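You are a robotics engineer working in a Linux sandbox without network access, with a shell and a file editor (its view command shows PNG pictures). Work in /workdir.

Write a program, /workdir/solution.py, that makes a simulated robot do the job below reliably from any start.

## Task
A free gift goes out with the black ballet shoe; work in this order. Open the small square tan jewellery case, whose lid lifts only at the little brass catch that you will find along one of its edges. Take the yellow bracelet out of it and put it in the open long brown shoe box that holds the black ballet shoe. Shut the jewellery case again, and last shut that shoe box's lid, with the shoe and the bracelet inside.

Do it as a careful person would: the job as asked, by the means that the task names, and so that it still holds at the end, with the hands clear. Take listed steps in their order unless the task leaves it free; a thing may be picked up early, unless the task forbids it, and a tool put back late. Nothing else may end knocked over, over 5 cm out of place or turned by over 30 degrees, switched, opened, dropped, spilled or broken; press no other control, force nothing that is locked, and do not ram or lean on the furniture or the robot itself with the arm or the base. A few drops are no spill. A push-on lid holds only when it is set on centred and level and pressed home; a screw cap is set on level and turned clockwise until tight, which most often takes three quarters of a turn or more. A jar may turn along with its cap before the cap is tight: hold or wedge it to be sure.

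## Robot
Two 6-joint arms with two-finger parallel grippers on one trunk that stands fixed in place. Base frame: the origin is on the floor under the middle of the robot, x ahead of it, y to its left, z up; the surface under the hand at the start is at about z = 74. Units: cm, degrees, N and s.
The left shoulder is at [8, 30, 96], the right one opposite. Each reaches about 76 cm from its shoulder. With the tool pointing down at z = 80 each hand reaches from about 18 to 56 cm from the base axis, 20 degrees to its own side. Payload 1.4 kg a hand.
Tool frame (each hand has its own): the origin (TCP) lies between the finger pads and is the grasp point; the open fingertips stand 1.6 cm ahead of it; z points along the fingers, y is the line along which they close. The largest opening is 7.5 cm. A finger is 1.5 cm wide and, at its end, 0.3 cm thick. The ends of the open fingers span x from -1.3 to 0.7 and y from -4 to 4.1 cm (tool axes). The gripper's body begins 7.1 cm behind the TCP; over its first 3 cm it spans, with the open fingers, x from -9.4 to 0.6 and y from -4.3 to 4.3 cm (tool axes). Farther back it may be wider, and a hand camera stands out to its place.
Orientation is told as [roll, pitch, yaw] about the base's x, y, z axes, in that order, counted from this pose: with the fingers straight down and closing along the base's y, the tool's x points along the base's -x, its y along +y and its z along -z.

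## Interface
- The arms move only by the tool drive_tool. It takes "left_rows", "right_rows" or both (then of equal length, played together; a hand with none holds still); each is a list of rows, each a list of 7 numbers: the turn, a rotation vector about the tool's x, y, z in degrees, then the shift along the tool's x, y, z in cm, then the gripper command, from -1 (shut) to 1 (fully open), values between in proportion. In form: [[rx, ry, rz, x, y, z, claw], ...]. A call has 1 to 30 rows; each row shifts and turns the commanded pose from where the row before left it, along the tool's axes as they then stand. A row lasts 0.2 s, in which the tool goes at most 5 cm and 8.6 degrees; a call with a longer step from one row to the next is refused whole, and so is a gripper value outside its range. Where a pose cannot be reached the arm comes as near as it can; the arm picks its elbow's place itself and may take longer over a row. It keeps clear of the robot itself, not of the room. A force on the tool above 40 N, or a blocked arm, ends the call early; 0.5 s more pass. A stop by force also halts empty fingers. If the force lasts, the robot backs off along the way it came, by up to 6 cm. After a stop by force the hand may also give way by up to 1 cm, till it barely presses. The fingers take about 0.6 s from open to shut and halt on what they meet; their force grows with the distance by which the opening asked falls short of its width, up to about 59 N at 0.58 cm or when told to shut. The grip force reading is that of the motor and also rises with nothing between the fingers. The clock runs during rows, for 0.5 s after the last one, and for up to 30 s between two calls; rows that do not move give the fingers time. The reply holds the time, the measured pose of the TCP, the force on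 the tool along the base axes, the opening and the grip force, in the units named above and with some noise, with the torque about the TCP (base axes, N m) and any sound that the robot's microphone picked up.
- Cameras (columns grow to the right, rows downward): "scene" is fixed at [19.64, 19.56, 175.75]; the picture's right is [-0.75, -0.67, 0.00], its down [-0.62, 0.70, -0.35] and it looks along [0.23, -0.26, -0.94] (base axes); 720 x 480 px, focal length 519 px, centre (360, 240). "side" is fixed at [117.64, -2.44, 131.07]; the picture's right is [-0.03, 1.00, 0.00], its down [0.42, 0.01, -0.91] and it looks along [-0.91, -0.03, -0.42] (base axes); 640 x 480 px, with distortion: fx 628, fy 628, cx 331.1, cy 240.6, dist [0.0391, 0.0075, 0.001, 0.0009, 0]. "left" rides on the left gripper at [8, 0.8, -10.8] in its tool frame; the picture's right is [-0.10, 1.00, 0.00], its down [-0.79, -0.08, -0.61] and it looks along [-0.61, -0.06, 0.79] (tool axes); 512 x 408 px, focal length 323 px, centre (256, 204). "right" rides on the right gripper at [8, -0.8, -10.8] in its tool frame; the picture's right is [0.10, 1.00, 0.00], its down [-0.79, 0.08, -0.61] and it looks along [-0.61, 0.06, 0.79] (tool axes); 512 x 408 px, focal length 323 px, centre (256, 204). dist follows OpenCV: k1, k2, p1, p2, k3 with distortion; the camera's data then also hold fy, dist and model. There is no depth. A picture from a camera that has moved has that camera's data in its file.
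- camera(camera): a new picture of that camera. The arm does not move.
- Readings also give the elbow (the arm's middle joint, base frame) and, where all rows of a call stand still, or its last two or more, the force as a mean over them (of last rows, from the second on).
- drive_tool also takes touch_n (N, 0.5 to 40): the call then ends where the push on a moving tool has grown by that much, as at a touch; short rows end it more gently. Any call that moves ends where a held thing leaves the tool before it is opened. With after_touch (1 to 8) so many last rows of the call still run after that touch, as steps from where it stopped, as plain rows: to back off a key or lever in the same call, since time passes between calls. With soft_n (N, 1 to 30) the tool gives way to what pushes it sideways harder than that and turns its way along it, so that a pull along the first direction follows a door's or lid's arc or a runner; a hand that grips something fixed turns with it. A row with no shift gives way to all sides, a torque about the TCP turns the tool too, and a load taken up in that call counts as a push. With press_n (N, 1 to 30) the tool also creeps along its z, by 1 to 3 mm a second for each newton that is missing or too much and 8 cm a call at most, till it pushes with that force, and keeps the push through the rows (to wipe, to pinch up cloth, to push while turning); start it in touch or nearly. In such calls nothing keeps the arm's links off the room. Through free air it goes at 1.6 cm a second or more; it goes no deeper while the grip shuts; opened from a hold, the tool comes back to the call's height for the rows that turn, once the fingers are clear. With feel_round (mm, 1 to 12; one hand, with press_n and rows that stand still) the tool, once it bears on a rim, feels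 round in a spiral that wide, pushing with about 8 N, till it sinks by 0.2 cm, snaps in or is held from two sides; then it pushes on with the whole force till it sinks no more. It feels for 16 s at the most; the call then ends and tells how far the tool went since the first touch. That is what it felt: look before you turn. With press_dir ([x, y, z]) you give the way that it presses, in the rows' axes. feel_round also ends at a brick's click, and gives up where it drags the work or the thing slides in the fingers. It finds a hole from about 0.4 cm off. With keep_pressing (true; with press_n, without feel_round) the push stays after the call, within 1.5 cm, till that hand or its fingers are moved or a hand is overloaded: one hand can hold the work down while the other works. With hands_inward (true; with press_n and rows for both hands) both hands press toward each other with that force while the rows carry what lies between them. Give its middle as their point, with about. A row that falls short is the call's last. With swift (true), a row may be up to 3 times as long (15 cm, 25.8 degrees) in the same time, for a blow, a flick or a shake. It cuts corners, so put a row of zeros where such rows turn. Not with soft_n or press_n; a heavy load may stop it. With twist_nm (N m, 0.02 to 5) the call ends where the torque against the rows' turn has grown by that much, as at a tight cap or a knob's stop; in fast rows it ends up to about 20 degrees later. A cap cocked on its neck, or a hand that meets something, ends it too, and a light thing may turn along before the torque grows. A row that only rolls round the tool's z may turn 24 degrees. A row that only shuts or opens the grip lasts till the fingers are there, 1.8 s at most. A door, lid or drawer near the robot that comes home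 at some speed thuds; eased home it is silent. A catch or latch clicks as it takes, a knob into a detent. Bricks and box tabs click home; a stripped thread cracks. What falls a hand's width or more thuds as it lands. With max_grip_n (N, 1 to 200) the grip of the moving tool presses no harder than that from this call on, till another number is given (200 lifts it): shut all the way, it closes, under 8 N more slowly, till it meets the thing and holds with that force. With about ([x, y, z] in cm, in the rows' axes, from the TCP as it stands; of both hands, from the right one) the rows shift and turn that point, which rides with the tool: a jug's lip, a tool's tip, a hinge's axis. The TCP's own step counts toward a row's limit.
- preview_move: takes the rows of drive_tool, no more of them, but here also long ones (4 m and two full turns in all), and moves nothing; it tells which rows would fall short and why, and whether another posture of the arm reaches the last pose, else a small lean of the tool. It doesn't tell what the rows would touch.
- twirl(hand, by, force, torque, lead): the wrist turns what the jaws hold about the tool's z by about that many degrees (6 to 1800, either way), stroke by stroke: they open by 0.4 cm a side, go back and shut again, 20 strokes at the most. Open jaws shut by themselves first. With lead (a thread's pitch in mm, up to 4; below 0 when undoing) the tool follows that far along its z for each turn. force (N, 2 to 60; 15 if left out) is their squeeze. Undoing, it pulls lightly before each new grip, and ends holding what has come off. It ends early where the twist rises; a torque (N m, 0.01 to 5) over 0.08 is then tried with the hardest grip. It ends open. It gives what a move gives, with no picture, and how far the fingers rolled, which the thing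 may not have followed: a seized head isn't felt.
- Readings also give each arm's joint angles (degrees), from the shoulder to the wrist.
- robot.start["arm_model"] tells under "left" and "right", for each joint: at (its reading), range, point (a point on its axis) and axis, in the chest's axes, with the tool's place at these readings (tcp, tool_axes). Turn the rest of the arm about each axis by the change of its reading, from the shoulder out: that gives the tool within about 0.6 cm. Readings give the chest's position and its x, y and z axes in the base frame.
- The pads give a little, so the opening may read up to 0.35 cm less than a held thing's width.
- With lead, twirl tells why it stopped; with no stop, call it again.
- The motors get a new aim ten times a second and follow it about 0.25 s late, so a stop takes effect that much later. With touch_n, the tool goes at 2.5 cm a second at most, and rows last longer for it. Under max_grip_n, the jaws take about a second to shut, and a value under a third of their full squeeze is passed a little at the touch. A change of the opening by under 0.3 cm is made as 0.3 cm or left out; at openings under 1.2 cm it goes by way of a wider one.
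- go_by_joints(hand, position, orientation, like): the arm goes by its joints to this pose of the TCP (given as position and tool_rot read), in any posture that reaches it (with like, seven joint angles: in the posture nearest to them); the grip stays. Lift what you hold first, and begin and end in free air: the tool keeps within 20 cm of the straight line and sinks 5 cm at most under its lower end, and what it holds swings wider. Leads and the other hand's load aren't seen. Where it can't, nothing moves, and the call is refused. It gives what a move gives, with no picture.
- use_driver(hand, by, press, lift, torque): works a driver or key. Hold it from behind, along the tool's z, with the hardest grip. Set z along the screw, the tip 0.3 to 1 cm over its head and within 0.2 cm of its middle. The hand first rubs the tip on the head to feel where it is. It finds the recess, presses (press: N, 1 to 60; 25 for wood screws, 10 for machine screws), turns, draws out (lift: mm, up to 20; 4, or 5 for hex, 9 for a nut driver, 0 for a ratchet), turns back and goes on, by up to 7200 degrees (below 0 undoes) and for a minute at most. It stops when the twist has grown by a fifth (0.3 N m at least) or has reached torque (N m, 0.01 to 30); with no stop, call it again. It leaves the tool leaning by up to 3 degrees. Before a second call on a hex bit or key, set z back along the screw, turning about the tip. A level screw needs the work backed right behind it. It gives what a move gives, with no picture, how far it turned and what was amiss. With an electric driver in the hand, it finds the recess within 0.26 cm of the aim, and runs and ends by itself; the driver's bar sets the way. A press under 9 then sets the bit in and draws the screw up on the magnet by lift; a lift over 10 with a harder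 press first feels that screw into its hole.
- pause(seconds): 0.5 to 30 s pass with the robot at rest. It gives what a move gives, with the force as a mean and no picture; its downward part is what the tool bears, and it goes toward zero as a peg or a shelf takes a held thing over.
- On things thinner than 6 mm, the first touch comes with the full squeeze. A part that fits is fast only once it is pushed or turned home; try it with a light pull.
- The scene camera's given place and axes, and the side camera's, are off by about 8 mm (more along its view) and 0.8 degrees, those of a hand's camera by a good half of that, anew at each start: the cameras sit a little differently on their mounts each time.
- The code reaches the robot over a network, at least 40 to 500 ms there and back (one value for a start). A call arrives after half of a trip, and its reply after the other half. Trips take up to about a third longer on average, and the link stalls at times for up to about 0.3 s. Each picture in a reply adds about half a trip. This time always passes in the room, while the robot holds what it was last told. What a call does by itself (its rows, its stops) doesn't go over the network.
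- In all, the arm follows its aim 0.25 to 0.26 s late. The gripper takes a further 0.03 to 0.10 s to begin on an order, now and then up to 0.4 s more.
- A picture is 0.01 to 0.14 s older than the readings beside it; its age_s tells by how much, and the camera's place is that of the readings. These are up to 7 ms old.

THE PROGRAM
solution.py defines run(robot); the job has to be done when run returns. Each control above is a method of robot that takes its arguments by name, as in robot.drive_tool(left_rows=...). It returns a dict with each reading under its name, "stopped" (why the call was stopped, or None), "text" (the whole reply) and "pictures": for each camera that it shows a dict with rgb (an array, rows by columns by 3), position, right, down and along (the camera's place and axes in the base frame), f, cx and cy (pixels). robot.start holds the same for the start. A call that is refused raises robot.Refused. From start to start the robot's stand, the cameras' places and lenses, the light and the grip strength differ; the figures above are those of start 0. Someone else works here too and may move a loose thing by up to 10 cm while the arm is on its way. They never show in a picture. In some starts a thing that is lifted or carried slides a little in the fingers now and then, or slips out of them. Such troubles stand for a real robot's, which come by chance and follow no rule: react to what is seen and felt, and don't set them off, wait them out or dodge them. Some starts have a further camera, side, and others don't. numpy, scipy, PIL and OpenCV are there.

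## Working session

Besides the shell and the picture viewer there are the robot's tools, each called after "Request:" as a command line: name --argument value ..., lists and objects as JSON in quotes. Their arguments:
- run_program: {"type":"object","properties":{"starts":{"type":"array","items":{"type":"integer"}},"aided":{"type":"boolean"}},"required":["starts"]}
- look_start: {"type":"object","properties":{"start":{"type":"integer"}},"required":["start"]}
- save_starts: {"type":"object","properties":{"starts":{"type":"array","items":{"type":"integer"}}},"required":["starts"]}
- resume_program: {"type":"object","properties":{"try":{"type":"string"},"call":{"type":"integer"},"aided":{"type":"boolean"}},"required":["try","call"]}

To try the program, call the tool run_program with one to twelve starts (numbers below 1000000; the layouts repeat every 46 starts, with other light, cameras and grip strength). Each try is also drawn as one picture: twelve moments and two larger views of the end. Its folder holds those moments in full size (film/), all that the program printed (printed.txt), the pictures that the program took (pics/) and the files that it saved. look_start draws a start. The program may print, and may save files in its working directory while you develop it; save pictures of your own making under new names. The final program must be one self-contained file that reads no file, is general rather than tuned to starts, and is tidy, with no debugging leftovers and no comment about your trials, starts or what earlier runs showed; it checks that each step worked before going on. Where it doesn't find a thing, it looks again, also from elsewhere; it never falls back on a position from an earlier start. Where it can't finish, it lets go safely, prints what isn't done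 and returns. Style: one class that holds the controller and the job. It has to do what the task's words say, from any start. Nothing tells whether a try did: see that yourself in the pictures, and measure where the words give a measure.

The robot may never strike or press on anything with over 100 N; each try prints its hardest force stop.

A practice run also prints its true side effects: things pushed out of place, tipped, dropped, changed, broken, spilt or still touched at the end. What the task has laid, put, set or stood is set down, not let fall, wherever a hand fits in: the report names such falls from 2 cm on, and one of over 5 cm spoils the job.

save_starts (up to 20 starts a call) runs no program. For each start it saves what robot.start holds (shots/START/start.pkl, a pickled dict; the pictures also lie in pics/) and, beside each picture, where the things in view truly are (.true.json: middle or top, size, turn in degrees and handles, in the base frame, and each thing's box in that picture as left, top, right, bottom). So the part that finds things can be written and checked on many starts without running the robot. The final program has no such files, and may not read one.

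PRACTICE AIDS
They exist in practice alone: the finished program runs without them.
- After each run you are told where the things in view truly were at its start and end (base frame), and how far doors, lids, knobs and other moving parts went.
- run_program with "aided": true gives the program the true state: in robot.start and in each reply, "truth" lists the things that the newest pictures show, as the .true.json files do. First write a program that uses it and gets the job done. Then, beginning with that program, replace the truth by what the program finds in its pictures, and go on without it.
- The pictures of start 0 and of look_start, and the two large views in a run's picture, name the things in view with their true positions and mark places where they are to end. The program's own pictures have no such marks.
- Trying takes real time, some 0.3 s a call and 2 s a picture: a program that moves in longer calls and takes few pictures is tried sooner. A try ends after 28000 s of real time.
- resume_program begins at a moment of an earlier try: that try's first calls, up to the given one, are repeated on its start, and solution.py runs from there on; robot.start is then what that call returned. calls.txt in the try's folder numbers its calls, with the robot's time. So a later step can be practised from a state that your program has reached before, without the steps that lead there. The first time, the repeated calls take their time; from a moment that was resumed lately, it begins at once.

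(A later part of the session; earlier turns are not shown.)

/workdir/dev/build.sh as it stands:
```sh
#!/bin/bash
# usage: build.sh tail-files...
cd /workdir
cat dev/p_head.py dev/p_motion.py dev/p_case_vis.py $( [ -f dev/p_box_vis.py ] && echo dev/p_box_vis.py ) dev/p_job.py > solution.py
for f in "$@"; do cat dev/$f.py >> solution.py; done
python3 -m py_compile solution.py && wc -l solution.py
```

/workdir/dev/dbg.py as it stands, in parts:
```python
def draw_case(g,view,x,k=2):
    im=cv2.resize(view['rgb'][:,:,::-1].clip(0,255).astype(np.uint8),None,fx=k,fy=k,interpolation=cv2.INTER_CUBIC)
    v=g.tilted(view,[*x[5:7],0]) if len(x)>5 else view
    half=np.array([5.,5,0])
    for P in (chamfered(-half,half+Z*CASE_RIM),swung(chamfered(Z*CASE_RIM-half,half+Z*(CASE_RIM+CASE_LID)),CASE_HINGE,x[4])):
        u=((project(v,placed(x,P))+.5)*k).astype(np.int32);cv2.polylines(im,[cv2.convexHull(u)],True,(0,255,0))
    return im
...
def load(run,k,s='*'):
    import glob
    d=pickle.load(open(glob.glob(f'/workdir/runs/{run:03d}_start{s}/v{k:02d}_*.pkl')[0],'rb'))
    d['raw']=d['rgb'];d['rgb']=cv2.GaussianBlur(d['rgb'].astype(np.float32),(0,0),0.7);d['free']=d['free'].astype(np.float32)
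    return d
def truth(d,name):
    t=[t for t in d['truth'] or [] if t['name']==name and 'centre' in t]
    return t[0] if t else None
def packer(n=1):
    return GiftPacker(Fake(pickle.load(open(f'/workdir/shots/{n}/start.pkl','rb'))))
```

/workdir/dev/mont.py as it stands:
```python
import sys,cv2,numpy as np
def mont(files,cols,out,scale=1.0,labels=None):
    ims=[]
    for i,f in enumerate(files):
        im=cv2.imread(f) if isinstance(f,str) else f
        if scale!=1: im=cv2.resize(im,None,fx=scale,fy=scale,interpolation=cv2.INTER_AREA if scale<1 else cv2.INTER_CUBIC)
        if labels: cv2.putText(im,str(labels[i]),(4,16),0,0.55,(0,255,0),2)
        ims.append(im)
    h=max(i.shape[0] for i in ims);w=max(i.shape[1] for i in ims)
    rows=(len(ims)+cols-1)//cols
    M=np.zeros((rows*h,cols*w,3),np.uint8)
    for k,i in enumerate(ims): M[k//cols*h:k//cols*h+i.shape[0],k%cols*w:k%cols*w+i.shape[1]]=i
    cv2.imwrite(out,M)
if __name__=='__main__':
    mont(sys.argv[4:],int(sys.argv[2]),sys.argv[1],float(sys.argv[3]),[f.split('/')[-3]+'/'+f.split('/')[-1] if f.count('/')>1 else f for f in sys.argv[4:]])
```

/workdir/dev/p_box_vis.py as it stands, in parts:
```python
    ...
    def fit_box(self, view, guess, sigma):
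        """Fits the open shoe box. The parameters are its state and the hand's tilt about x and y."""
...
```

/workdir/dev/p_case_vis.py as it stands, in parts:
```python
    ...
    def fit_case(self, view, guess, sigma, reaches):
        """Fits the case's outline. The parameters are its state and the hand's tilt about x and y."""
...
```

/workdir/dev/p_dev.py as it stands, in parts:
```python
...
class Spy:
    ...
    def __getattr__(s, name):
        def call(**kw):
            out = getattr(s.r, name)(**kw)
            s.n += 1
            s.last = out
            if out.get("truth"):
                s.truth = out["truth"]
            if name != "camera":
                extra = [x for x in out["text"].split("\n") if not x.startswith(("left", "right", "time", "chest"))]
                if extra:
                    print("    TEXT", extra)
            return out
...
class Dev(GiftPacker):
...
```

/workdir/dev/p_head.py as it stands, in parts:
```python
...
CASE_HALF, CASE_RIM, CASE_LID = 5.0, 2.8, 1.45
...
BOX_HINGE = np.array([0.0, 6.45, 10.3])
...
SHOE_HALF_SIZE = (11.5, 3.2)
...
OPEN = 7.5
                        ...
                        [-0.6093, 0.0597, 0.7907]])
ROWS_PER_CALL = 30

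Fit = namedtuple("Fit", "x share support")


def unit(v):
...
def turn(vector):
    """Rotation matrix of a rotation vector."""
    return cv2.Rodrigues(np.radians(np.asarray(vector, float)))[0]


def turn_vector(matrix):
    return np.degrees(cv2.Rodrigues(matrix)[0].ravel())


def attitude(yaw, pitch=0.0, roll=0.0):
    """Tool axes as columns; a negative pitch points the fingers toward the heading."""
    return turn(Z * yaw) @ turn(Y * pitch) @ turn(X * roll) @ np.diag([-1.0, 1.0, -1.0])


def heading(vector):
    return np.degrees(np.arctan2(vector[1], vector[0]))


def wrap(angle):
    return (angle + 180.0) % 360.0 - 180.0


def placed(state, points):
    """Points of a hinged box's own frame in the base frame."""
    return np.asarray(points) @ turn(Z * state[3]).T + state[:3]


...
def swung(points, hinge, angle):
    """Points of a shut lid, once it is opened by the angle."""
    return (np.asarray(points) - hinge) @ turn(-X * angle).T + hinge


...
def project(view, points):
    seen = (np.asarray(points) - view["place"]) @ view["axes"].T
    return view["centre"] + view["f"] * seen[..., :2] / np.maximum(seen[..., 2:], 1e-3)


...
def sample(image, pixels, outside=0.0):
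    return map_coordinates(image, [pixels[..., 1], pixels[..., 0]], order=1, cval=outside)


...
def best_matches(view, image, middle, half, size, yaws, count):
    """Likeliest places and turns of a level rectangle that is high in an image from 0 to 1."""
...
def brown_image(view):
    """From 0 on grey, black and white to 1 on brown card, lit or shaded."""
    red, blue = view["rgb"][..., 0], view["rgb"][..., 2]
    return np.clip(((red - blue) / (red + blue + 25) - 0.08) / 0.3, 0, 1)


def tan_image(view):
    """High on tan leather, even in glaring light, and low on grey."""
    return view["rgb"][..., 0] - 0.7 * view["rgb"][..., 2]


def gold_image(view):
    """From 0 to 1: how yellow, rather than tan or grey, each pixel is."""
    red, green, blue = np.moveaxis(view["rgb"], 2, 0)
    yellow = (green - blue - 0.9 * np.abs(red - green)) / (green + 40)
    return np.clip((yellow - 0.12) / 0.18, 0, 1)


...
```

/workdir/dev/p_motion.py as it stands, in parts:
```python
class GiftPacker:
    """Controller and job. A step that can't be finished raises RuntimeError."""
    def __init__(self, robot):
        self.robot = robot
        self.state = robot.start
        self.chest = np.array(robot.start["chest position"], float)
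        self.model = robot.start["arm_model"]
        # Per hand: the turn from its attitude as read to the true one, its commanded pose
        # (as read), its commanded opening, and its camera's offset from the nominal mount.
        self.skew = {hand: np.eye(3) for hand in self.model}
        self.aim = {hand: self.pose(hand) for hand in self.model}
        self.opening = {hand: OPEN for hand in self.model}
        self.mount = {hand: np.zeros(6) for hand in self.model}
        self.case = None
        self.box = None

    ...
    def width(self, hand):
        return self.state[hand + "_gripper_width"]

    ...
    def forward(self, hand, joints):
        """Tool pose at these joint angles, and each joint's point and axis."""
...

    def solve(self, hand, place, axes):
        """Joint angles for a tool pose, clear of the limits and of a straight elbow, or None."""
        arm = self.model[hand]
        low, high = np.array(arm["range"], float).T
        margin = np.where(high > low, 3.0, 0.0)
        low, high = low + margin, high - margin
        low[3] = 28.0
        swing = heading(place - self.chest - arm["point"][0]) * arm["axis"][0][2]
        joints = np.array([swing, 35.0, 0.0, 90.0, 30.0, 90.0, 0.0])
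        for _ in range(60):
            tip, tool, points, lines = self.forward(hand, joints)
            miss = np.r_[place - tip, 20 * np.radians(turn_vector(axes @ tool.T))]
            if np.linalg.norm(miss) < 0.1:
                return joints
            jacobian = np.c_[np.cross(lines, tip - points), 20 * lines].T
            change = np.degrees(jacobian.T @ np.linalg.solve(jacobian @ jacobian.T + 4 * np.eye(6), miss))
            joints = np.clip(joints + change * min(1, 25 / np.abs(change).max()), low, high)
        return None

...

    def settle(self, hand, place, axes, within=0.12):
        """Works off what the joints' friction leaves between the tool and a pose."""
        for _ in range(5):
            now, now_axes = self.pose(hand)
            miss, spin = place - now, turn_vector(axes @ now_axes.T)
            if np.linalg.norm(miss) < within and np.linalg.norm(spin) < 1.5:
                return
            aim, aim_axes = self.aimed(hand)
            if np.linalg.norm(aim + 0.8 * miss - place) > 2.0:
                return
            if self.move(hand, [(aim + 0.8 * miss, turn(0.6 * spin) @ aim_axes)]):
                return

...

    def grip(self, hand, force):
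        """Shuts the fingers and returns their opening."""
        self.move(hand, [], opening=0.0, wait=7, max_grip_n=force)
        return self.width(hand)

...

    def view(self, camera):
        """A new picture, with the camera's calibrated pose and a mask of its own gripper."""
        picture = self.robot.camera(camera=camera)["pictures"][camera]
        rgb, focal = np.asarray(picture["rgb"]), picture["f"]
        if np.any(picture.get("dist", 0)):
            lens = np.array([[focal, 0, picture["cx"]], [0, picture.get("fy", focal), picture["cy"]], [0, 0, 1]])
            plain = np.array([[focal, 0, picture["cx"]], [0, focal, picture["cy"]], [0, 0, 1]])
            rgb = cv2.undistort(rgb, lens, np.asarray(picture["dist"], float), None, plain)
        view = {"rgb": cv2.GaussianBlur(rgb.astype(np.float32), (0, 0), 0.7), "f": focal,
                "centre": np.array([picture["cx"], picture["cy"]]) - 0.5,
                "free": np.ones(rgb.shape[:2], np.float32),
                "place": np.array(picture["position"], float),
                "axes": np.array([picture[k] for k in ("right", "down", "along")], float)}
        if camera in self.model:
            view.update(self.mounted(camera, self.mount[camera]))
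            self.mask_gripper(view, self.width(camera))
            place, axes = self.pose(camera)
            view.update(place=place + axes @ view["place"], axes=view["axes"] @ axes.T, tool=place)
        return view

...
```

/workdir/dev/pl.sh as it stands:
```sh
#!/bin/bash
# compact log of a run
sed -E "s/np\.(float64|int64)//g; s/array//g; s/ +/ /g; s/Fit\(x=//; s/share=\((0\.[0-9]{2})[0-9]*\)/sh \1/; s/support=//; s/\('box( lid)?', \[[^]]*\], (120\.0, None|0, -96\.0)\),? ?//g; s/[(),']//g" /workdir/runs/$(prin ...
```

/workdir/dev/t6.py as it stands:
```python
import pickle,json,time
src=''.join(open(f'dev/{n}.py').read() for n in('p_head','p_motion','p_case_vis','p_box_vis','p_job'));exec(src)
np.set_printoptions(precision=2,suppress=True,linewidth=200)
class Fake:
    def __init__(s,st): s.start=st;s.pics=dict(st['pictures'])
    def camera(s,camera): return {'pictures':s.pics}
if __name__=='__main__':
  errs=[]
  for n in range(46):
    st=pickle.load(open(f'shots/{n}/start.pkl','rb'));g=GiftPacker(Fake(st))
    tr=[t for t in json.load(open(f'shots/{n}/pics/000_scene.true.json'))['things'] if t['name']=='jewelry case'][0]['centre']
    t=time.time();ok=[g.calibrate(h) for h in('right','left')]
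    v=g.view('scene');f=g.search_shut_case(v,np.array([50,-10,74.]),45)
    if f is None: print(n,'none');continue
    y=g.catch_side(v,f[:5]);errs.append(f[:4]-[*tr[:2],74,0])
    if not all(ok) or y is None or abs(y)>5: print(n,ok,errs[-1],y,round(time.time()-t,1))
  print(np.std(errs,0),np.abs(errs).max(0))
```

```bash
cd /workdir; cp -r dev /tmp/dev_bak1; python3 - <<'E'
import re
s=open('dev/p_motion.py').read()
a=s.index("    def solve(self"); b=s.index("    def grip(self")
new='''    def jacobian(self, hand, joints):
        """The tool's shift and turn for each degree of each joint."""
        tip, _, points, lines = self.forward(hand, joints)
        return np.c_[np.radians(np.cross(lines, tip - points)), lines].T * (JOINT_LAG > 0)

    def solve(self, hand, place, axes):
        """Joint angles for a tool pose, clear of the limits and of a straight elbow, or None."""
        arm = self.model[hand]
        low, high = np.array(arm["range"], float).T
        margin = np.where(high > low, 3.0, 0.0)
        low, high = low + margin, high - margin
        low[3] = 28.0
        swing = heading(place - self.chest - arm["point"][0]) * arm["axis"][0][2]
        joints = np.array([swing, 35.0, 0.0, 90.0, 30.0, 90.0, 0.0])
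        for _ in range(60):
            miss = motion(self.forward(hand, joints)[:2], (place, axes))
            if np.linalg.norm(miss * MOTION_WEIGHTS) < 0.1:
                return joints
            change = joint_change(self.jacobian(hand, joints), miss)
            joints = np.clip(joints + change * min(1, 25 / np.abs(change).max()), low, high)
        return None

    def choose(self, hand, choices, poses, purpose):
        """The first of the choices for which the hand reaches all of poses(choice)."""
        for choice in choices:
            if all(self.solve(hand, *pose) is not None for pose in poses(choice)):
                return choice
        raise RuntimeError(f"the {hand} hand can't reach far enough to {purpose}")

    def move(self, hand, path, opening=None, step=2.5, wait=0, **options):
        """Drives a hand from where it is through poses; returns why it was stopped, or None.

        The command runs ahead of each joint by what friction makes that joint lag.
        """
        if opening is not None:
            self.opening[hand] = opening
        claw = 2 * self.opening[hand] / OPEN - 1
        pose, joints, lead, rows = self.pose(hand), self.joints(hand), self.lead[hand], []
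        command = displaced(pose, self.jacobian(hand, joints) @ lead)
        for goal in path:
            whole = motion(pose, goal)
            count = int(max(np.linalg.norm(whole[:3]) / step, np.linalg.norm(whole[3:]) / 5.5)) + 1
            for _ in range(count):
                jacobian = self.jacobian(hand, joints)
                change = joint_change(jacobian, whole / count)
                pose, joints = displaced(pose, whole / count), joints + change
                lead = np.clip(lead + 3 * change, -JOINT_LAG, JOINT_LAG)
                before, command = command, displaced(pose, jacobian @ lead)
                shift, spin = motion(before, command).reshape(2, 3)
                rows.append([*(spin @ before[1]), *(self.skew[hand] @ shift @ before[1]), claw])
        rows += [[0, 0, 0, 0, 0, 0, claw]] * wait
        for first in range(0, len(rows), ROWS_PER_CALL):
            batch = np.array(rows[first:first + ROWS_PER_CALL], float).tolist()
            self.state = self.robot.drive_tool(**{hand + "_rows": batch}, **options)
            if self.state["stopped"]:
                lead = np.zeros(7)
                break
        self.lead[hand] = lead
        return self.state["stopped"]

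    def shift(self, hand, offset, **options):
        place, axes = self.pose(hand)
        return self.move(hand, [(place + offset, axes)], **options)

    def travel(self, hand, place, axes, opening=None):
        """A long move through free air, evenly in the joints, so that no limit is met."""
        start, end = self.joints(hand), self.solve(hand, place, axes)
        path = []
        if end is not None:
            count = int(np.abs(end - start).max() / 5) + 1
            path = [self.forward(hand, start + (end - start) * k / count)[:2] for k in range(1, count)]
        return self.move(hand, path + [(place, axes)], opening, step=3.0)

    def arrive(self, hand, place, axes, within=0.15, **options):
        """Moves to a pose and works off what is left; tells whether the tool got there."""
        for _ in range(4):
            if self.move(hand, [(place, axes)], **options):
                return False
            miss = np.linalg.norm(self.pose(hand)[0] - place)
            if not within < miss < 1.5:
                break
        return miss < 0.5

'''
s=s[:a]+new+s[b:]
s=s.replace('''        # Per hand: the turn from its attitude as read to the true one, its commanded pose
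        # (as read), its commanded opening, and its camera's offset from the nominal mount.
''','''        # Per hand: the turn from its attitude as read to the true one, how far the command is
        # ahead of each joint, the commanded opening, and the camera's offset on its mount.
''').replace('''        self.aim = {hand: self.pose(hand) for hand in self.model}
''','''        self.lead = {hand: np.zeros(7) for hand in self.model}
''')
open('dev/p_motion.py','w').write(s)
h=open('dev/p_head.py').read()
h=h.replace('''ROWS_PER_CALL = 30
''','''ROWS_PER_CALL = 30
# How far friction makes each joint trail its command; the third joint is fixed.
JOINT_LAG = np.array([0.15, 0.7, 0.0, 0.38, 0.28, 0.3, 0.25])
MOTION_WEIGHTS = np.array([1, 1, 1, 0.35, 0.35, 0.35])
''').replace('''def heading(vector):''','''def motion(start, end):
    """Shift and rotation vector from one pose (place, axes) to another."""
    return np.r_[end[0] - start[0], turn_vector(end[1] @ start[1].T)]


def displaced(pose, by):
    return pose[0] + by[:3], turn(by[3:]) @ pose[1]


def joint_change(jacobian, by):
    """The change of the joints that moves the tool by this much, damped near singular postures."""
    weighted = jacobian * MOTION_WEIGHTS[:, None]
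    return weighted.T @ np.linalg.solve(weighted @ weighted.T + 0.0012 * np.eye(6), by * MOTION_WEIGHTS)


def heading(vector):''')
open('dev/p_head.py','w').write(h)
d=open('dev/p_dev.py').read()
a=d.index("    def settle(s"); b=d.index("    def view(s")
d=d[:a]+'''    def arrive(s, hand, place, axes, *a, **kw):
        s.insettle = True
        n = s.robot.n
        out = super().arrive(hand, place, axes, *a, **kw)
        s.insettle = False
        if s.verbose:
            print(f"  #{s.robot.n} arrive {hand[0]} x{s.robot.n - n}", s.pose(hand)[0], "err", s.pose(hand)[0] - place, "w", s.width(hand), out)
        return out

    def move(s, hand, path, *a, **kw):
        goal = path[-1] if len(path) else s.pose(hand)
        out = super().move(hand, path, *a, **kw)
        e = motion(goal, s.pose(hand))
        if out or (s.verbose and not s.insettle) or np.linalg.norm(e[:3]) > 1:
            print(f"  #{s.robot.n} t{s.state['time']} {hand[0]}", s.pose(hand)[0].round(1), "err", e[:3].round(1), round(np.linalg.norm(e[3:]), 1),
                  "F", np.round(s.state[hand + "_ft_force"]), "w", s.width(hand), s.state[hand + "_grasp_force"], out or "")
        return out

'''+d[b:]
d=d.replace('''extra = [x for x in out["text"].split("\\n") if not x.startswith(("left", "right", "time", "chest"))]''','''extra = [x for x in out["text"].split("\\n") if not x.startswith(("left_", "right_", "time", "chest", "stops so far"))]''')
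open('dev/p_dev.py','w').write(d)
E
cat > dev/e4.py <<'E'


def run(robot):
    g = Dev(robot)
    g.verbose = False
    rng = np.random.default_rng(1)
    for hand, base, axes in (("right", np.array([50., -22, 86]), attitude(-45, -20)), ("left", np.array([36., 12, 104]), attitude(-6, -25))):
        if hand == "left":
            g.shift(hand, Z * 14)
        g.travel(hand, base, axes)
        E, N, M = [], [], []
        for k in range(16):
            goal = base + rng.uniform(-2, 2, 3) + Z * 2, turn(rng.uniform(-4, 4, 3)) @ axes
            GiftPacker.move(g, hand, [goal], step=[0.7, 2.5][k % 2])
            E.append(np.linalg.norm(g.pose(hand)[0] - goal[0]))
            if k > 7:
                n = g.robot.n
                g.arrive(hand, *goal); N.append(g.robot.n - n); M.append(np.linalg.norm(g.pose(hand)[0] - goal[0]))
        print(hand, "first", np.array(E), "\n  calls", N, "left", np.array(M))
        for d in (-3, 1, 1, 1, -1, -1, -1, 3):
            p = g.pose(hand)[0]; g.shift(hand, Z * d, step=0.7); print("  z", d, g.pose(hand)[0] - p - Z * d, end=";")
        print()
    g.shift("left", X * 40)
    print(g.state["text"])
    g.shift("left", -X * 20)
E
dev/build.sh p_dev e4; python3 - <<'E'
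exec(open('/workdir/dev/t6.py').read().split("if __name__")[0]);exec(open('/workdir/dev/dbg.py').read())
g=packer(0);print(g.model['right']['range']);print(g.solve('right',np.array([50.,-22,86]),attitude(-45,-20)))
E
```

```text
1009 solution.py
[[-148.0, 173.0], [-88.0, 118.0], [0.0, 0.0], [2.0, 175.0], [-88.0, 88.0], [2.0, 178.0], [-118.0, 118.0]]
[ 11.98  37.33   0.    81.55  49.8  106.81  55.31]
```

Request:
run_program --starts '[2]' --aided true

```text
start 2: the program ran to its end; ended at 105 s after 83 calls; force stops 0; side effects: none; picture: runs/011_start2/film.png
truly, at the start (base frame, cm): jewelry case lid middle [53.0, -15.1, 78.0], turned to -0.0 degrees (shut 0.0, open 100.0); long shoe box top [46.9, 21.2, 74.3], turned -96.0 degrees; long shoe box lid middle [46.0, 11.4, 90.6], turned to 120.0 degrees (shut 0.0, open 150.0); slide sandal middle [49.9, 35.4, 87.5], turned -91.0 degrees; narrow shoe box lid middle [52.3, 35.6, 84.2], turned to -0.0 degrees (shut 0.0, open 150.0); long shoe box middle [46.1, 21.3, 79.1], turned -96.0 degrees; ballet shoe middle [46.9, 20.9, 77.4], turned -90.0 degrees; narrow shoe box middle [52.3, 34.9, 79.1], turned -93.0 degrees; jewelry case middle [53.0, -15.0, 75.4], turned 0.0 degrees; sneaker middle [54.3, 49.9, 92.8], turned -87.0 degrees; small carton lid middle [55.8, 53.2, 86.8], turned to -0.0 degrees (shut 0.0, open 150.0); small carton middle [55.8, 54.0, 80.3], turned -89.0 degrees; UV shoe sanitizer start key middle [69.4, -42.0, 79.6], slid to -0.0 (shut 0.0, open 0.5); jewelled sandal middle [79.2, 12.5, 86.7], turned -96.0 degrees; worn shoe box lid middle [78.0, 10.2, 84.2], turned to -0.0 degrees (shut 0.0, open 150.0); worn shoe box middle [78.8, 12.4, 79.1], turned -96.0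 degrees
truly, at the end (base frame, cm): jewelry case lid middle [53.0, -15.1, 78.0], turned to -0.0 degrees (shut 0.0, open 100.0); long shoe box top [46.9, 21.2, 74.3], turned -96.0 degrees; long shoe box lid middle [46.0, 11.4, 90.6], turned to 120.0 degrees (shut 0.0, open 150.0); jewelry case middle [53.0, -15.0, 75.4], turned 0.0 degrees; UV shoe sanitizer start key middle [69.4, -42.0, 79.6], slid to -0.0 (shut 0.0, open 0.5); wash dish middle [85.0, -17.0, 76.3], turned -90.0 degrees; UV shoe sanitizer middle [88.2, -36.0, 81.7], turned -90.0 degrees; long shoe box middle [46.1, 21.3, 79.1], turned -96.0 degrees; ballet shoe middle [46.9, 20.9, 77.4], turned -90.0 degrees; slide sandal middle [49.9, 35.4, 87.5], turned -91.0 degrees; worn shoe box lid middle [78.0, 10.2, 84.2], turned to -0.0 degrees (shut 0.0, open 150.0); UV shoe sanitizer lid middle [91.8, -36.0, 90.4], turned to -0.0 degrees (shut 0.0, open 105.0); narrow shoe box lid middle [52.3, 35.6, 84.2], turned to -0.0 degrees (shut 0.0, open 150.0)
truly, parts that move: jewelry case lid turns from 0 (shut) to 100 (open) degrees: -0 at the start, -0 to -0 on the way, -0 at the end; long shoe box lid turns from 0 (shut) to 150 (open) degrees: 120 at the start, 120 to 120 on the way, 120 at the end; narrow shoe box lid turns from 0 (shut) to 150 (open) degrees: -0 at the start, -0 to -0 on the way, -0 at the end; small carton lid turns from 0 (shut) to 150 (open) degrees: -0 at the start, -0 to -0 on the way, -0 at the end; UV shoe sanitizer start key slides from 0 (shut) to 5 (open) mm: -0 at the start, -0 to -0 on the way, -0 at the end; worn shoe box lid turns from 0 (shut) to 150 (open) degrees: -0 at the start, -0 to -0 on the way, -0 at the end; UV shoe sanitizer lid turns from 0 (shut) to 105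 (open) degrees: -0 at the start, -0 to -0 on the way, -0 at the end
ints allow a turn about the tool's z of: [150.0, -90.0]"]
    TEXT ["left joints allow a turn about the tool's z of: [150.0, -90.0]"]
    TEXT ["left joints allow a turn about the tool's z of: [150.0, -90.0]"]
left first [0.13 0.13 0.26 0.26 0.2  0.12 0.15 0.24 0.27 0.16 0.25 0.16 0.22 0.24 0.19 0.24] 
  calls [3, 1, 2, 2, 2, 3, 1, 1] left [0.15 0.13 0.1  0.12 0.14 0.14 0.09 0.07]
    TEXT ["left joints allow a turn about the tool's z of: [150.0, -90.0]"]
  z -3 [-0.26  0.    0.09];    TEXT ["left joints allow a turn about the tool's z of: [150.0, -90.0]"]
  z 1 [ 0.2  -0.09 -0.18];    TEXT ["left joints allow a turn about the tool's z of: [150.0, -90.0]"]
  z 1 [-0.02 -0.04 -0.08];    TEXT ["left joints allow a turn about the tool's z of: [150.0, -90.0]"]
  z 1 [0.   0.06 0.04];    TEXT ["left joints allow a turn about the tool's z of: [150.0, -90.0]"]
  z -1 [-0.07  0.06  0.13];    TEXT ["left joints allow a turn about the tool's z of: [150.0, -90.0]"]
  z -1 [ 0.08 -0.09  0.02];    TEXT ["left joints allow a turn about the tool's z of: [150.0, -90.0]"]
  z -1 [-0.02  0.01  0.09];    TEXT ["left joints allow a turn about the tool's z of: [150.0, -90.0]"]
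  z 3 [ 0.03 -0.1  -0.2 ];
    TEXT ['left hand out of reach, approached as far as the arm can: row 3 (row 3: joint 4 at its end (1 is at the shoulder); short by 0.9 cm and 0.0 degrees)', "left joints allow a turn about the tool's z of: [140.0, -100.0]"]
  #82 t101.9 l [ 44.4  11.  107.5] err [-33.6   0.1   0.1] 0.4 F [ 4. -2.  4.] w 7.5 0.0 
time: 101.9
left_position: [44.39, 11.03, 107.47]
left_tool_rot: [0.5, -22.7, -5.1]
left_ft_force: [4.2, -1.5, 4.4]
left_wrist_torque: [0.05, 0.05, 0.04]
left_gripper_width: 7.5
left_grasp_force: 0.0
left_joint angles: [27.7, 33.9, 0.0, 37.5, 87.6, 99.0, 21.0]
left_elbow: [20.82, 22.23, 117.91]
left hand out of reach, approached as far as the arm can: row 3 (row 3: joint 4 at its end (1 is at the shoulder); short by 0.9 cm and 0.0 degrees)
right_position: [50.87, -23.05, 87.63]
right_tool_rot: [-1.1, -24.0, -45.0]
right_ft_force: [1.1, -0.3, -1.4]
right_wrist_torque: [0.02, 0.0, 0.02]
right_gripper_width: 7.5
right_grasp_force: 0.0
right_joint angles: [11.9, 36.8, 0.0, 79.1, 51.4, 110.6, 54.8]
right_elbow: [23.4, -26.29, 117.11]
left joints allow a turn about the tool's z of: [140.0, -100.0]
chest position: [-0.01, 0.01, 96.01]
chest axes: [[1.0, 0.0, 0.0], [0.0, 1.0, 0.0], [0.0, 0.0, 1.0]]
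    TEXT ["left joints allow a turn about the tool's z of: [170.0, -70.0]"]
```

```bash
cd /workdir; sed -i 's/"stops so far"))\]/"stops so far")) and "joints allow" not in x]/' dev/p_dev.py
cat > dev/t16.py <<'E'
exec(open('/workdir/dev/t6.py').read().split("if __name__")[0]);exec(open('/workdir/dev/dbg.py').read())
import sys;sys.path.insert(0,'dev')
from mont import mont
ims=[]
for s,ks in((0,(22,23,28)),(1,(20,21,26)),(3,(20,21,26))):
    for k in ks:
        d=load(9,k,s);G=(gold_image(d)*255).astype(np.uint8)
        ims+= [np.ascontiguousarray(d['raw'][:280,130:380,::-1]),cv2.cvtColor(G[:280,130:380],cv2.COLOR_GRAY2BGR)]
mont(ims,6,'dev/m1.png',0.95,['']*len(ims))
E
python3 dev/t16.py
```

```text
(no output)
```

View /workdir/dev/m1.png

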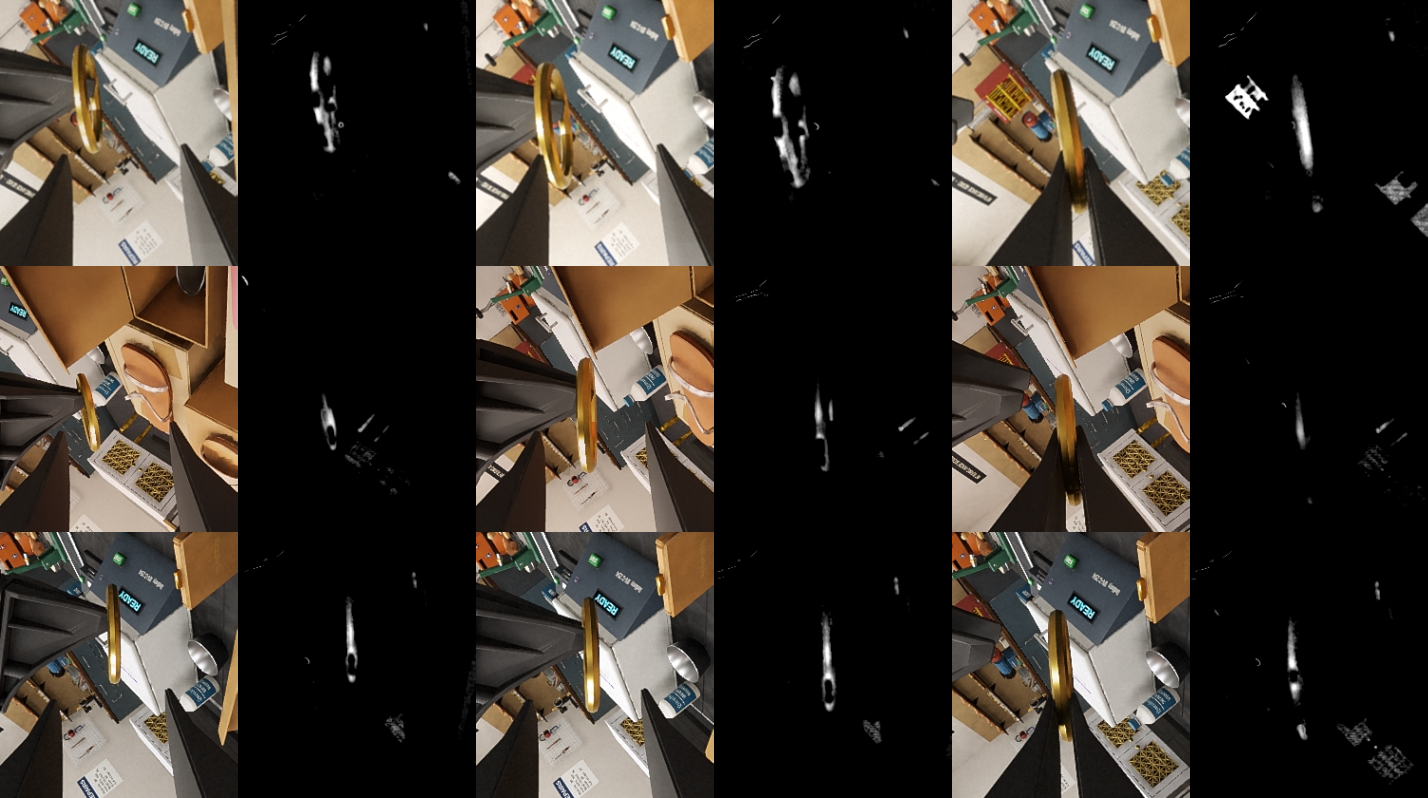

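```bash
cd /workdir; cat > dev/t17.py <<'E'
exec(open('/workdir/dev/t6.py').read().split("if __name__")[0]);exec(open('/workdir/dev/dbg.py').read())
def cast(rgb):
    px=rgb[::4,::4].reshape(-1,3).astype(float)
    px=px[(px.min(1)>20)&(px.max(1)<240)]
    ch=np.log(px/px.mean(1,keepdims=True)); m=np.zeros(3)
    for r in (0.25,0.15,0.1,0.1):
        m=np.median(ch[np.linalg.norm(ch-m,axis=1)<r],0)
    return np.exp(m)
for cam in ('scene','right','left'):
    C=np.array([cast(np.asarray(pickle.load(open(f'shots/{n}/start.pkl','rb'))['pictures'][cam]['rgb'])) for n in range(46)])
    print(cam,C.mean(0),C.std(0),C.min(0),C.max(0))
import glob
for s in (0,1,3):
    for cam in ('right','left'):
        C=np.array([cast(pickle.load(open(f,'rb'))['rgb']) for f in sorted(glob.glob(f'runs/009_start{s}/v*_{cam}.pkl'))])
        print(s,cam,C[0],C.mean(0),C.std(0))
E
python3 dev/t17.py
cat > dev/t18.py <<'E'
exec(open('/workdir/dev/t6.py').read().split("if __name__")[0]);exec(open('/workdir/dev/dbg.py').read())
from multiprocessing import Pool
def one(n):
    g=packer(n);v=g.view('scene');mid=np.array([50,10,74.])
    place,yaw=best_matches(v,1-brown_image(v),mid+Z*2,35,SHOE_HALF_SIZE,np.arange(-90,90,7.5),3)[0]
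    out=[]
    for side in (0,180):
        fs=[g.fit_box(v,[*place[:2],74,yaw+side,115],[1.5,1.5,1,6,12,3,3]) for _ in range(3)]
        f=max(fs,key=lambda f:f.support)
        P=[swung(BOX_HINGE+[a,-b,0],BOX_HINGE,f.x[4]) for a in np.linspace(-13,13,14) for b in np.linspace(2,12,6)]
        px=project(v,placed(f.x,P));br=sample(brown_image(v),px)
        area=cv2.contourArea(cv2.convexHull(px.astype(np.float32)))
        out.append((round(wrap(f.x[3])),round(f.x[4]),int(f.support),[int(k.support) for k in fs],round(float((br>0.5).mean()),2),int(area)))
    return n,out
if __name__=='__main__':
    for n,o in Pool(4).map(one,range(0,46,1)):
        if o[1][2]-o[0][2]<30: print(n,o)
E
nproc; time python3 dev/t18.py
```

```text
scene [1.06 1.   0.94] [0.04 0.01 0.04] [0.94 0.97 0.88] [1.12 1.03 1.05]
right [1.06 1.   0.94] [0.04 0.01 0.04] [0.95 0.98 0.84] [1.14 1.02 1.04]
left [1.08 1.   0.92] [0.05 0.01 0.05] [0.99 0.96 0.77] [1.28 1.03 1.01]
0 right [1.02 1.01 0.96] [1.02 1.01 0.96] [0. 0. 0.]
0 left [1.07 1.   0.93] [1.06 1.01 0.93] [0.01 0.   0.01]
1 right [1.02 1.   0.98] [1.02 1.   0.98] [0. 0. 0.]
1 left [1.13 0.98 0.9 ] [1.14 0.99 0.88] [0.05 0.01 0.04]
3 right [1.08 1.   0.93] [1.08 1.   0.93] [0. 0. 0.]
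3 left [1.05 0.99 0.96] [1.08 1.   0.92] [0.04 0.   0.04]
2
0 [(-5, 92, 99, [73, 99, 99], 0.89, 308), (175, 123, 111, [111, 111, 111], 1.0, 5513)]
1 [(-5, 83, 107, [59, 107, 107], 0.93, 308), (175, 123, 103, [103, 103, 103], 1.0, 5286)]
4 [(-6, 90, 107, [107, 107, 107], 0.93, 280), (174, 123, 111, [111, 111, 111], 1.0, 5477)]
5 [(-5, 75, 95, [95, 95, 53], 0.94, 336), (175, 121, 111, [111, 111, 111], 1.0, 5049)]
8 [(-5, 96, 79, [79, 79, 79], 0.94, 772), (175, 123, 101, [101, 101, 101], 1.0, 10325)]
10 [(-4, 81, 78, [59, 59, 78], 0.55, 367), (175, 122, 105, [105, 105, 105], 1.0, 7576)]
11 [(-5, 89, 103, [103, 101, 57], 0.93, 2902), (174, 122, 105, [105, 105, 105], 1.0, 6533)]
12 [(-5, 87, 103, [57, 103, 103], 0.8, 302), (175, 123, 125, [125, 125, 125], 1.0, 5872)]
15 [(-5, 83, 107, [107, 93, 95], 0.67, 246), (175, 122, 127, [127, 127, 127], 1.0, 5166)]
16 [(-6, 102, 85, [85, 85, 85], 0.93, 1424), (174, 123, 109, [109, 109, 109], 1.0, 10516)]
20 [(-5, 88, 103, [63, 103, 103], 0.88, 311), (175, 123, 109, [109, 109, 109], 1.0, 5970)]
24 [(-6, 90, 103, [103, 103, 103], 0.9, 285), (174, 123, 101, [101, 101, 101], 1.0, 5490)]
25 [(-5, 89, 106, [106, 106, 106], 0.82, 328), (175, 122, 129, [129, 129, 129], 1.0, 9650)]
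26 [(-4, 84, 77, [77, 77, 49], 0.63, 341), (176, 123, 95, [95, 95, 95], 1.0, 7225)]
28 [(-6, 82, 75, [75, 54, 54], 0.89, 2226), (174, 122, 97, [97, 97, 97], 1.0, 5446)]
34 [(-6, 81, 103, [65, 79, 103], 0.89, 332), (175, 123, 123, [123, 123, 123], 1.0, 6112)]
35 [(-5, 86, 72, [49, 49, 72], 0.43, 294), (175, 122, 88, [88, 88, 88], 1.0, 9036)]
39 [(-6, 140, 79, [61, 61, 79], 0.36, 12913), (174, 121, 105, [105, 105, 105], 1.0, 6486)]
41 [(-4, 87, 105, [105, 105, 105], 0.79, 230), (176, 123, 125, [125, 125, 125], 1.0, 8566)]
43 [(-6, 83, 101, [101, 101, 101], 0.9, 323), (174, 122, 115, [115, 115, 115], 1.0, 5847)]
44 [(-5, 87, 79, [45, 79, 37], 0.88, 3369), (175, 121, 101, [101, 101, 101], 1.0, 5856)]
45 [(-6, 85, 99, [27, 99, 99], 0.85, 292), (174, 122, 119, [119, 119, 119], 1.0, 5732)]
real	1m31.642s
user	2m59.918s
sys	0m1.286s
```

```bash
cd /workdir; cat >> dev/t17.py <<'E'
print()
def gcast(d,raw):
    px=raw[d['free']<0.5].astype(float); px=px[px.min(1)>12]
    return np.median(px/px.mean(1,keepdims=True),0)
for s in (0,1,3):
    for cam in ('right','left'):
        C=np.array([gcast(d,d['rgb']) for d in (pickle.load(open(f,'rb')) for f in sorted(glob.glob(f'runs/009_start{s}/v*_{cam}.pkl')))])
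        print(s,cam,C[0],C.mean(0),C.std(0))
for cam in ('right','left'):
    A=[];B=[]
    for n in range(46):
        g=packer(n);raw=np.asarray(g.robot.pics[cam]['rgb']);A.append(gcast(g.view(cam),raw));B.append(cast(raw))
    A=np.array(A);B=np.array(B);print(cam,A.mean(0),A.std(0),(A-B).mean(0),(A-B).std(0))
E
python3 dev/t17.py | tail -8
```

```text
0 right [1.04 1.02 0.94] [1.06 1.02 0.92] [0.01 0.   0.02]
0 left [1.11 1.   0.88] [1.19 1.   0.81] [0.07 0.   0.06]
1 right [1.04 1.   0.96] [1.09 1.   0.92] [0.06 0.01 0.05]
1 left [1.18 0.97 0.85] [1.25 0.97 0.79] [0.06 0.01 0.05]
3 right [1.11 1.   0.9 ] [1.14 1.   0.87] [0.01 0.   0.01]
3 left [1.12 0.98 0.89] [1.14 0.99 0.87] [0.05 0.01 0.05]
right [1.08 1.   0.91] [0.04 0.01 0.04] [ 0.03 -0.   -0.03] [0.01 0.   0.01]
left [1.14 0.99 0.87] [0.07 0.02 0.06] [ 0.05 -0.01 -0.05] [0.04 0.01 0.03]
```

```bash
cd /workdir; dev/pl.sh 9 0 | grep -A7 "VIEW 10 \|VIEW 12 " | grep -v "^ #"; cat > dev/t19.py <<'E'
exec(open('/workdir/dev/t6.py').read().split("if __name__")[0]);exec(open('/workdir/dev/dbg.py').read())
import sys;sys.path.insert(0,'dev')
from mont import mont
g=packer(0);d=load(9,10,0);ims=[]
print(d['case'])
for lid in (0,25,50,75,95):
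    f=g.fit_case(d,[*d['case'][:4],lid],[1,1,.7,3,15,1.5,1.5],(20,12,6,3,3));print(f)
    if lid in (0,95): ims.append(draw_case(g,d,f.x,1))
ims.append(cv2.cvtColor(tan_image(d).clip(0,255).astype(np.uint8),cv2.COLOR_GRAY2BGR))
mont(ims,3,'dev/m1.png',0.9,['']*3)
E
python3 dev/t19.py
```

```text
 VIEW 10 #33 right [case lid [52.8 -17.9 81.9] 88.3 None bracelet [53.1 -24.0 74.9] 0 -87.0 case [53.1 -24.0 75.4] 0 3.0 ]
 -> fit_case [ 53.5  -24.42 72.73 -0.15 -0.89 1.  -0.66] sh 0.93 111
 -> fit_case [ 53.51 -24.47 72.66 -0.16 -0.38 0.79 -0.71] sh 0.93 110
 -> fit_case [ 53.57 -24.77 73.45 -0.09 18.1  0.66 -0.29] sh 0.70 46
 -> fit_case [ 53.29 -24.64 73.85 -0.43 89.48 1.52 0.27] sh 0.76 101
 -> fit_case [ 53.29 -24.66 73.84 -0.43 89.54 1.47 0.28] sh 0.76 101
 -> track_case True
== lift_by_catch
--
 VIEW 12 #41 right [case lid [52.8 -17.9 81.9] 88.3 None bracelet [53.1 -24.0 74.9] 0 -87.0 case [53.1 -24.0 75.4] 0 3.0 ]
 -> fit_case [ 53.58 -24.55 72.72 -0.32 -0.36 0.02 -0.21] sh 0.95 96
 -> fit_case [ 53.57 -24.58 72.65 -0.38 0.2  -0.14 -0.19] sh 0.95 96
 -> fit_case [ 53.85 -24.65 73.42 0.16 26.31 0.36 -0.47] sh 0.67 40
 -> fit_case [ 53.26 -24.64 73.92 -0.6  89.49 0.97 1.1 ] sh 0.75 100
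 -> fit_case [ 53.26 -24.65 73.91 -0.61 89.57 0.9  1.11] sh 0.75 100
 -> track_case True
== pick_bracelet
[ 53.25 -25.57  74.09  -1.25  38.54]
Fit(x=array([ 53.5 , -24.42,  72.73,  -0.15,  -0.89,   1.  ,  -0.66]), share=np.float64(0.937007874015748), support=np.int64(111))
Fit(x=array([ 53.51, -24.47,  72.66,  -0.16,  -0.38,   0.79,  -0.71]), share=np.float64(0.9365079365079365), support=np.int64(110))
Fit(x=array([ 53.57, -24.77,  73.45,  -0.09,  18.1 ,   0.66,  -0.29]), share=np.float64(0.7053571428571429), support=np.int64(46))
Fit(x=array([ 53.29, -24.64,  73.85,  -0.43,  89.48,   1.52,   0.27]), share=np.float64(0.7643979057591623), support=np.int64(101))
Fit(x=array([ 53.29, -24.66,  73.84,  -0.43,  89.54,   1.47,   0.28]), share=np.float64(0.7643979057591623), support=np.int64(101))
```

View /workdir/dev/m1.png

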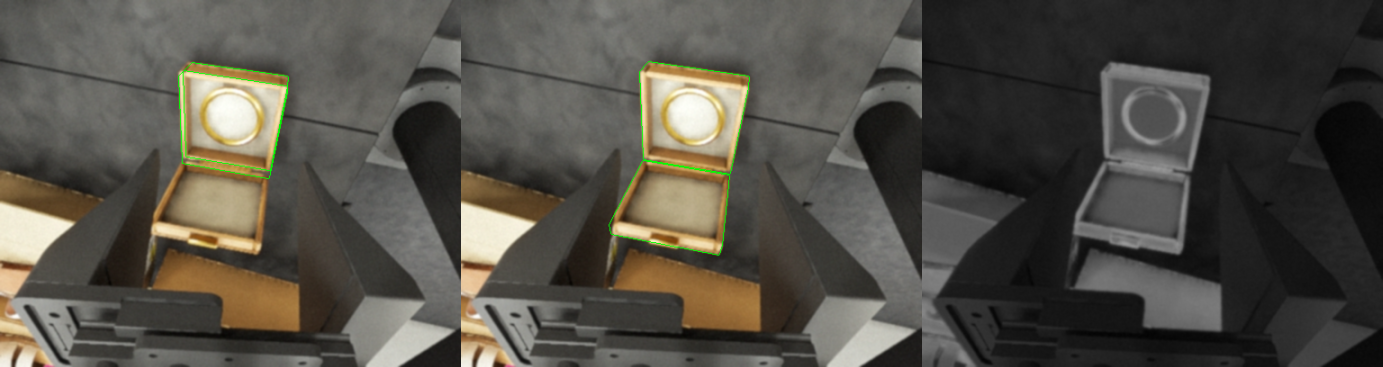

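```bash
cd /workdir; cat > dev/t20.py <<'E'
exec(open('/workdir/dev/t6.py').read().split("if __name__")[0]);exec(open('/workdir/dev/dbg.py').read())
import glob
from multiprocessing import Pool
def one(f):
    d=pickle.load(open(f,'rb'))
    if 'case' not in d or d['case'] is None or not truth(d,'jewelry case lid') or 'tool' not in d: return
    d['rgb']=cv2.GaussianBlur(d['rgb'].astype(np.float32),(0,0),0.7);d['free']=d['free'].astype(np.float32)
    dist=np.linalg.norm(d['place']-d['case'][:3]-Z*CASE_RIM)
    px=project(d,d['case'][:3]+Z*CASE_RIM)
    if abs(dist-30)>2.5 or np.linalg.norm(px-[256,140])>30: return
    g=packer(0);out=[]
    for lid in (0,25,50,75,95):
        t=g.fit_case(d,[*d['case'][:4],lid],[1,1,.7,3,15,1.5,1.5],(20,12,6,3,3))
        n=t.support/(2*t.share-1+1e-9);out.append((round(t.x[4]),round(t.x[2]-74,1),round(n*t.share),round(n*(1-t.share))))
    return f[5:],truth(d,'jewelry case lid')['now'],sorted(set(out),key=lambda o:-(o[2]-o[3]/4))
if __name__=='__main__':
    for r in Pool(2).map(one,sorted(glob.glob('runs/00[4-9]_*/v*_right.pkl'))):
        if r:
            b=r[2][0];o=[k for k in r[2] if abs(k[0]-b[0])>8]
            print(r[0],r[1],b,o[:1])
E
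python3 dev/t20.py
```

```text
006_start1/v09_right.pkl -0.0 (-1, np.float64(0.4), 108, 1) [(9, np.float64(-0.0), 91, 20)]
006_start1/v12_right.pkl 57.2 (59, np.float64(-0.0), 150, 31) [(-10, np.float64(0.0), 91, 34)]
006_start1/v13_right.pkl 97.5 (99, np.float64(-0.1), 169, 30) [(-8, np.float64(-0.5), 101, 13)]
006_start1/v16_right.pkl 97.7 (97, np.float64(0.4), 174, 26) [(-10, np.float64(0.4), 111, 13)]
006_start1/v19_right.pkl 97.7 (97, np.float64(0.5), 175, 25) [(-10, np.float64(0.3), 109, 13)]
006_start1/v22_right.pkl 97.8 (97, np.float64(0.5), 174, 26) [(-10, np.float64(0.4), 108, 14)]
006_start1/v25_right.pkl 97.8 (97, np.float64(0.5), 173, 28) [(-10, np.float64(0.4), 111, 12)]
006_start1/v28_right.pkl 97.8 (98, np.float64(0.5), 173, 30) [(-10, np.float64(0.4), 113, 12)]
007_start2/v04_right.pkl -0.0 (1, np.float64(-0.0), 109, 1) [(49, np.float64(1.5), 76, 110)]
007_start2/v07_right.pkl 36.1 (35, np.float64(-0.0), 120, 43) [(58, np.float64(0.0), 103, 73)]
007_start2/v08_right.pkl 86.3 (85, np.float64(0.2), 146, 24) [(-17, np.float64(1.1), 115, 8)]
008_start2/v06_right.pkl -0.0 (1, np.float64(-0.0), 110, 1) [(50, np.float64(1.5), 75, 109)]
008_start2/v09_right.pkl 37.6 (40, np.float64(-0.1), 115, 7) [(49, np.float64(-0.1), 98, 24)]
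008_start2/v10_right.pkl 82.8 (85, np.float64(-0.3), 153, 38) [(0, np.float64(-1.7), 95, 6)]
008_start2/v11_right.pkl 92.0 (93, np.float64(-0.2), 158, 46) [(-2, np.float64(-1.2), 99, 8)]
008_start2/v12_right.pkl 92.0 (93, np.float64(-0.2), 159, 45) [(-4, np.float64(-0.9), 106, 10)]
008_start2/v29_right.pkl 92.0 (93, np.float64(-0.2), 160, 39) [(-4, np.float64(-0.9), 123, 6)]
008_start2/v37_right.pkl 92.0 (93, np.float64(-0.1), 158, 42) [(-4, np.float64(-0.8), 122, 7)]
008_start2/v47_right.pkl -0.0 (1, np.float64(0.1), 105, 1) [(82, np.float64(1.6), 85, 115)]
009_start0/v06_right.pkl -0.0 (2, np.float64(0.2), 103, 1) [(75, np.float64(1.8), 80, 118)]
009_start0/v09_right.pkl 36.3 (39, np.float64(0.1), 113, 5) [(-12, np.float64(0.1), 82, 60)]
009_start0/v10_right.pkl 88.3 (89, np.float64(-0.1), 146, 45) [(-1, np.float64(-1.3), 119, 8)]
009_start0/v12_right.pkl 88.3 (89, np.float64(-0.1), 147, 47) [(0, np.float64(-1.3), 101, 5)]
009_start0/v13_right.pkl 88.3 (89, np.float64(0.0), 148, 45) [(-2, np.float64(-1.1), 101, 7)]
009_start0/v30_right.pkl 88.3 (89, np.float64(-0.0), 152, 36) [(-3, np.float64(-1.0), 119, 8)]
009_start1/v06_right.pkl -0.0 (-1, np.float64(0.4), 107, 1) [(28, np.float64(-0.8), 63, 47)]
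009_start1/v09_right.pkl 41.2 (44, np.float64(-0.4), 120, 6) [(-11, np.float64(-0.1), 112, 15)]
009_start1/v10_right.pkl 90.9 (93, np.float64(-0.4), 158, 40) [(-3, np.float64(-1.4), 98, 6)]
009_start1/v11_right.pkl 90.9 (93, np.float64(-0.3), 160, 38) [(-3, np.float64(-1.3), 99, 5)]
009_start1/v28_right.pkl 90.9 (92, np.float64(-0.2), 166, 36) [(-3, np.float64(-1.1), 101, 6)]
009_start1/v36_right.pkl 90.9 (92, np.float64(-0.2), 168, 34) [(-3, np.float64(-1.1), 100, 6)]
009_start1/v46_right.pkl -0.0 (1, np.float64(-0.0), 103, 1) [(75, np.float64(1.5), 76, 116)]
009_start3/v06_right.pkl -0.0 (2, np.float64(0.1), 105, 1) [(33, np.float64(-0.6), 66, 44)]
009_start3/v09_right.pkl 38.7 (41, np.float64(-0.1), 119, 1) [(85, np.float64(0.1), 116, 81)]
009_start3/v10_right.pkl 91.0 (92, np.float64(-0.1), 154, 39) [(-10, np.float64(-0.2), 100, 24)]
009_start3/v11_right.pkl 91.0 (92, np.float64(0.1), 170, 24) [(-2, np.float64(-1.1), 94, 9)]
009_start3/v28_right.pkl 91.1 (92, np.float64(0.1), 159, 33) [(76, np.float64(0.2), 117, 66)]
009_start3/v36_right.pkl 91.1 (92, np.float64(0.1), 159, 33) [(-2, np.float64(-1.1), 93, 8)]
009_start3/v46_right.pkl -0.0 (2, np.float64(0.2), 108, 1) [(17, np.float64(0.1), 71, 37)]
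```

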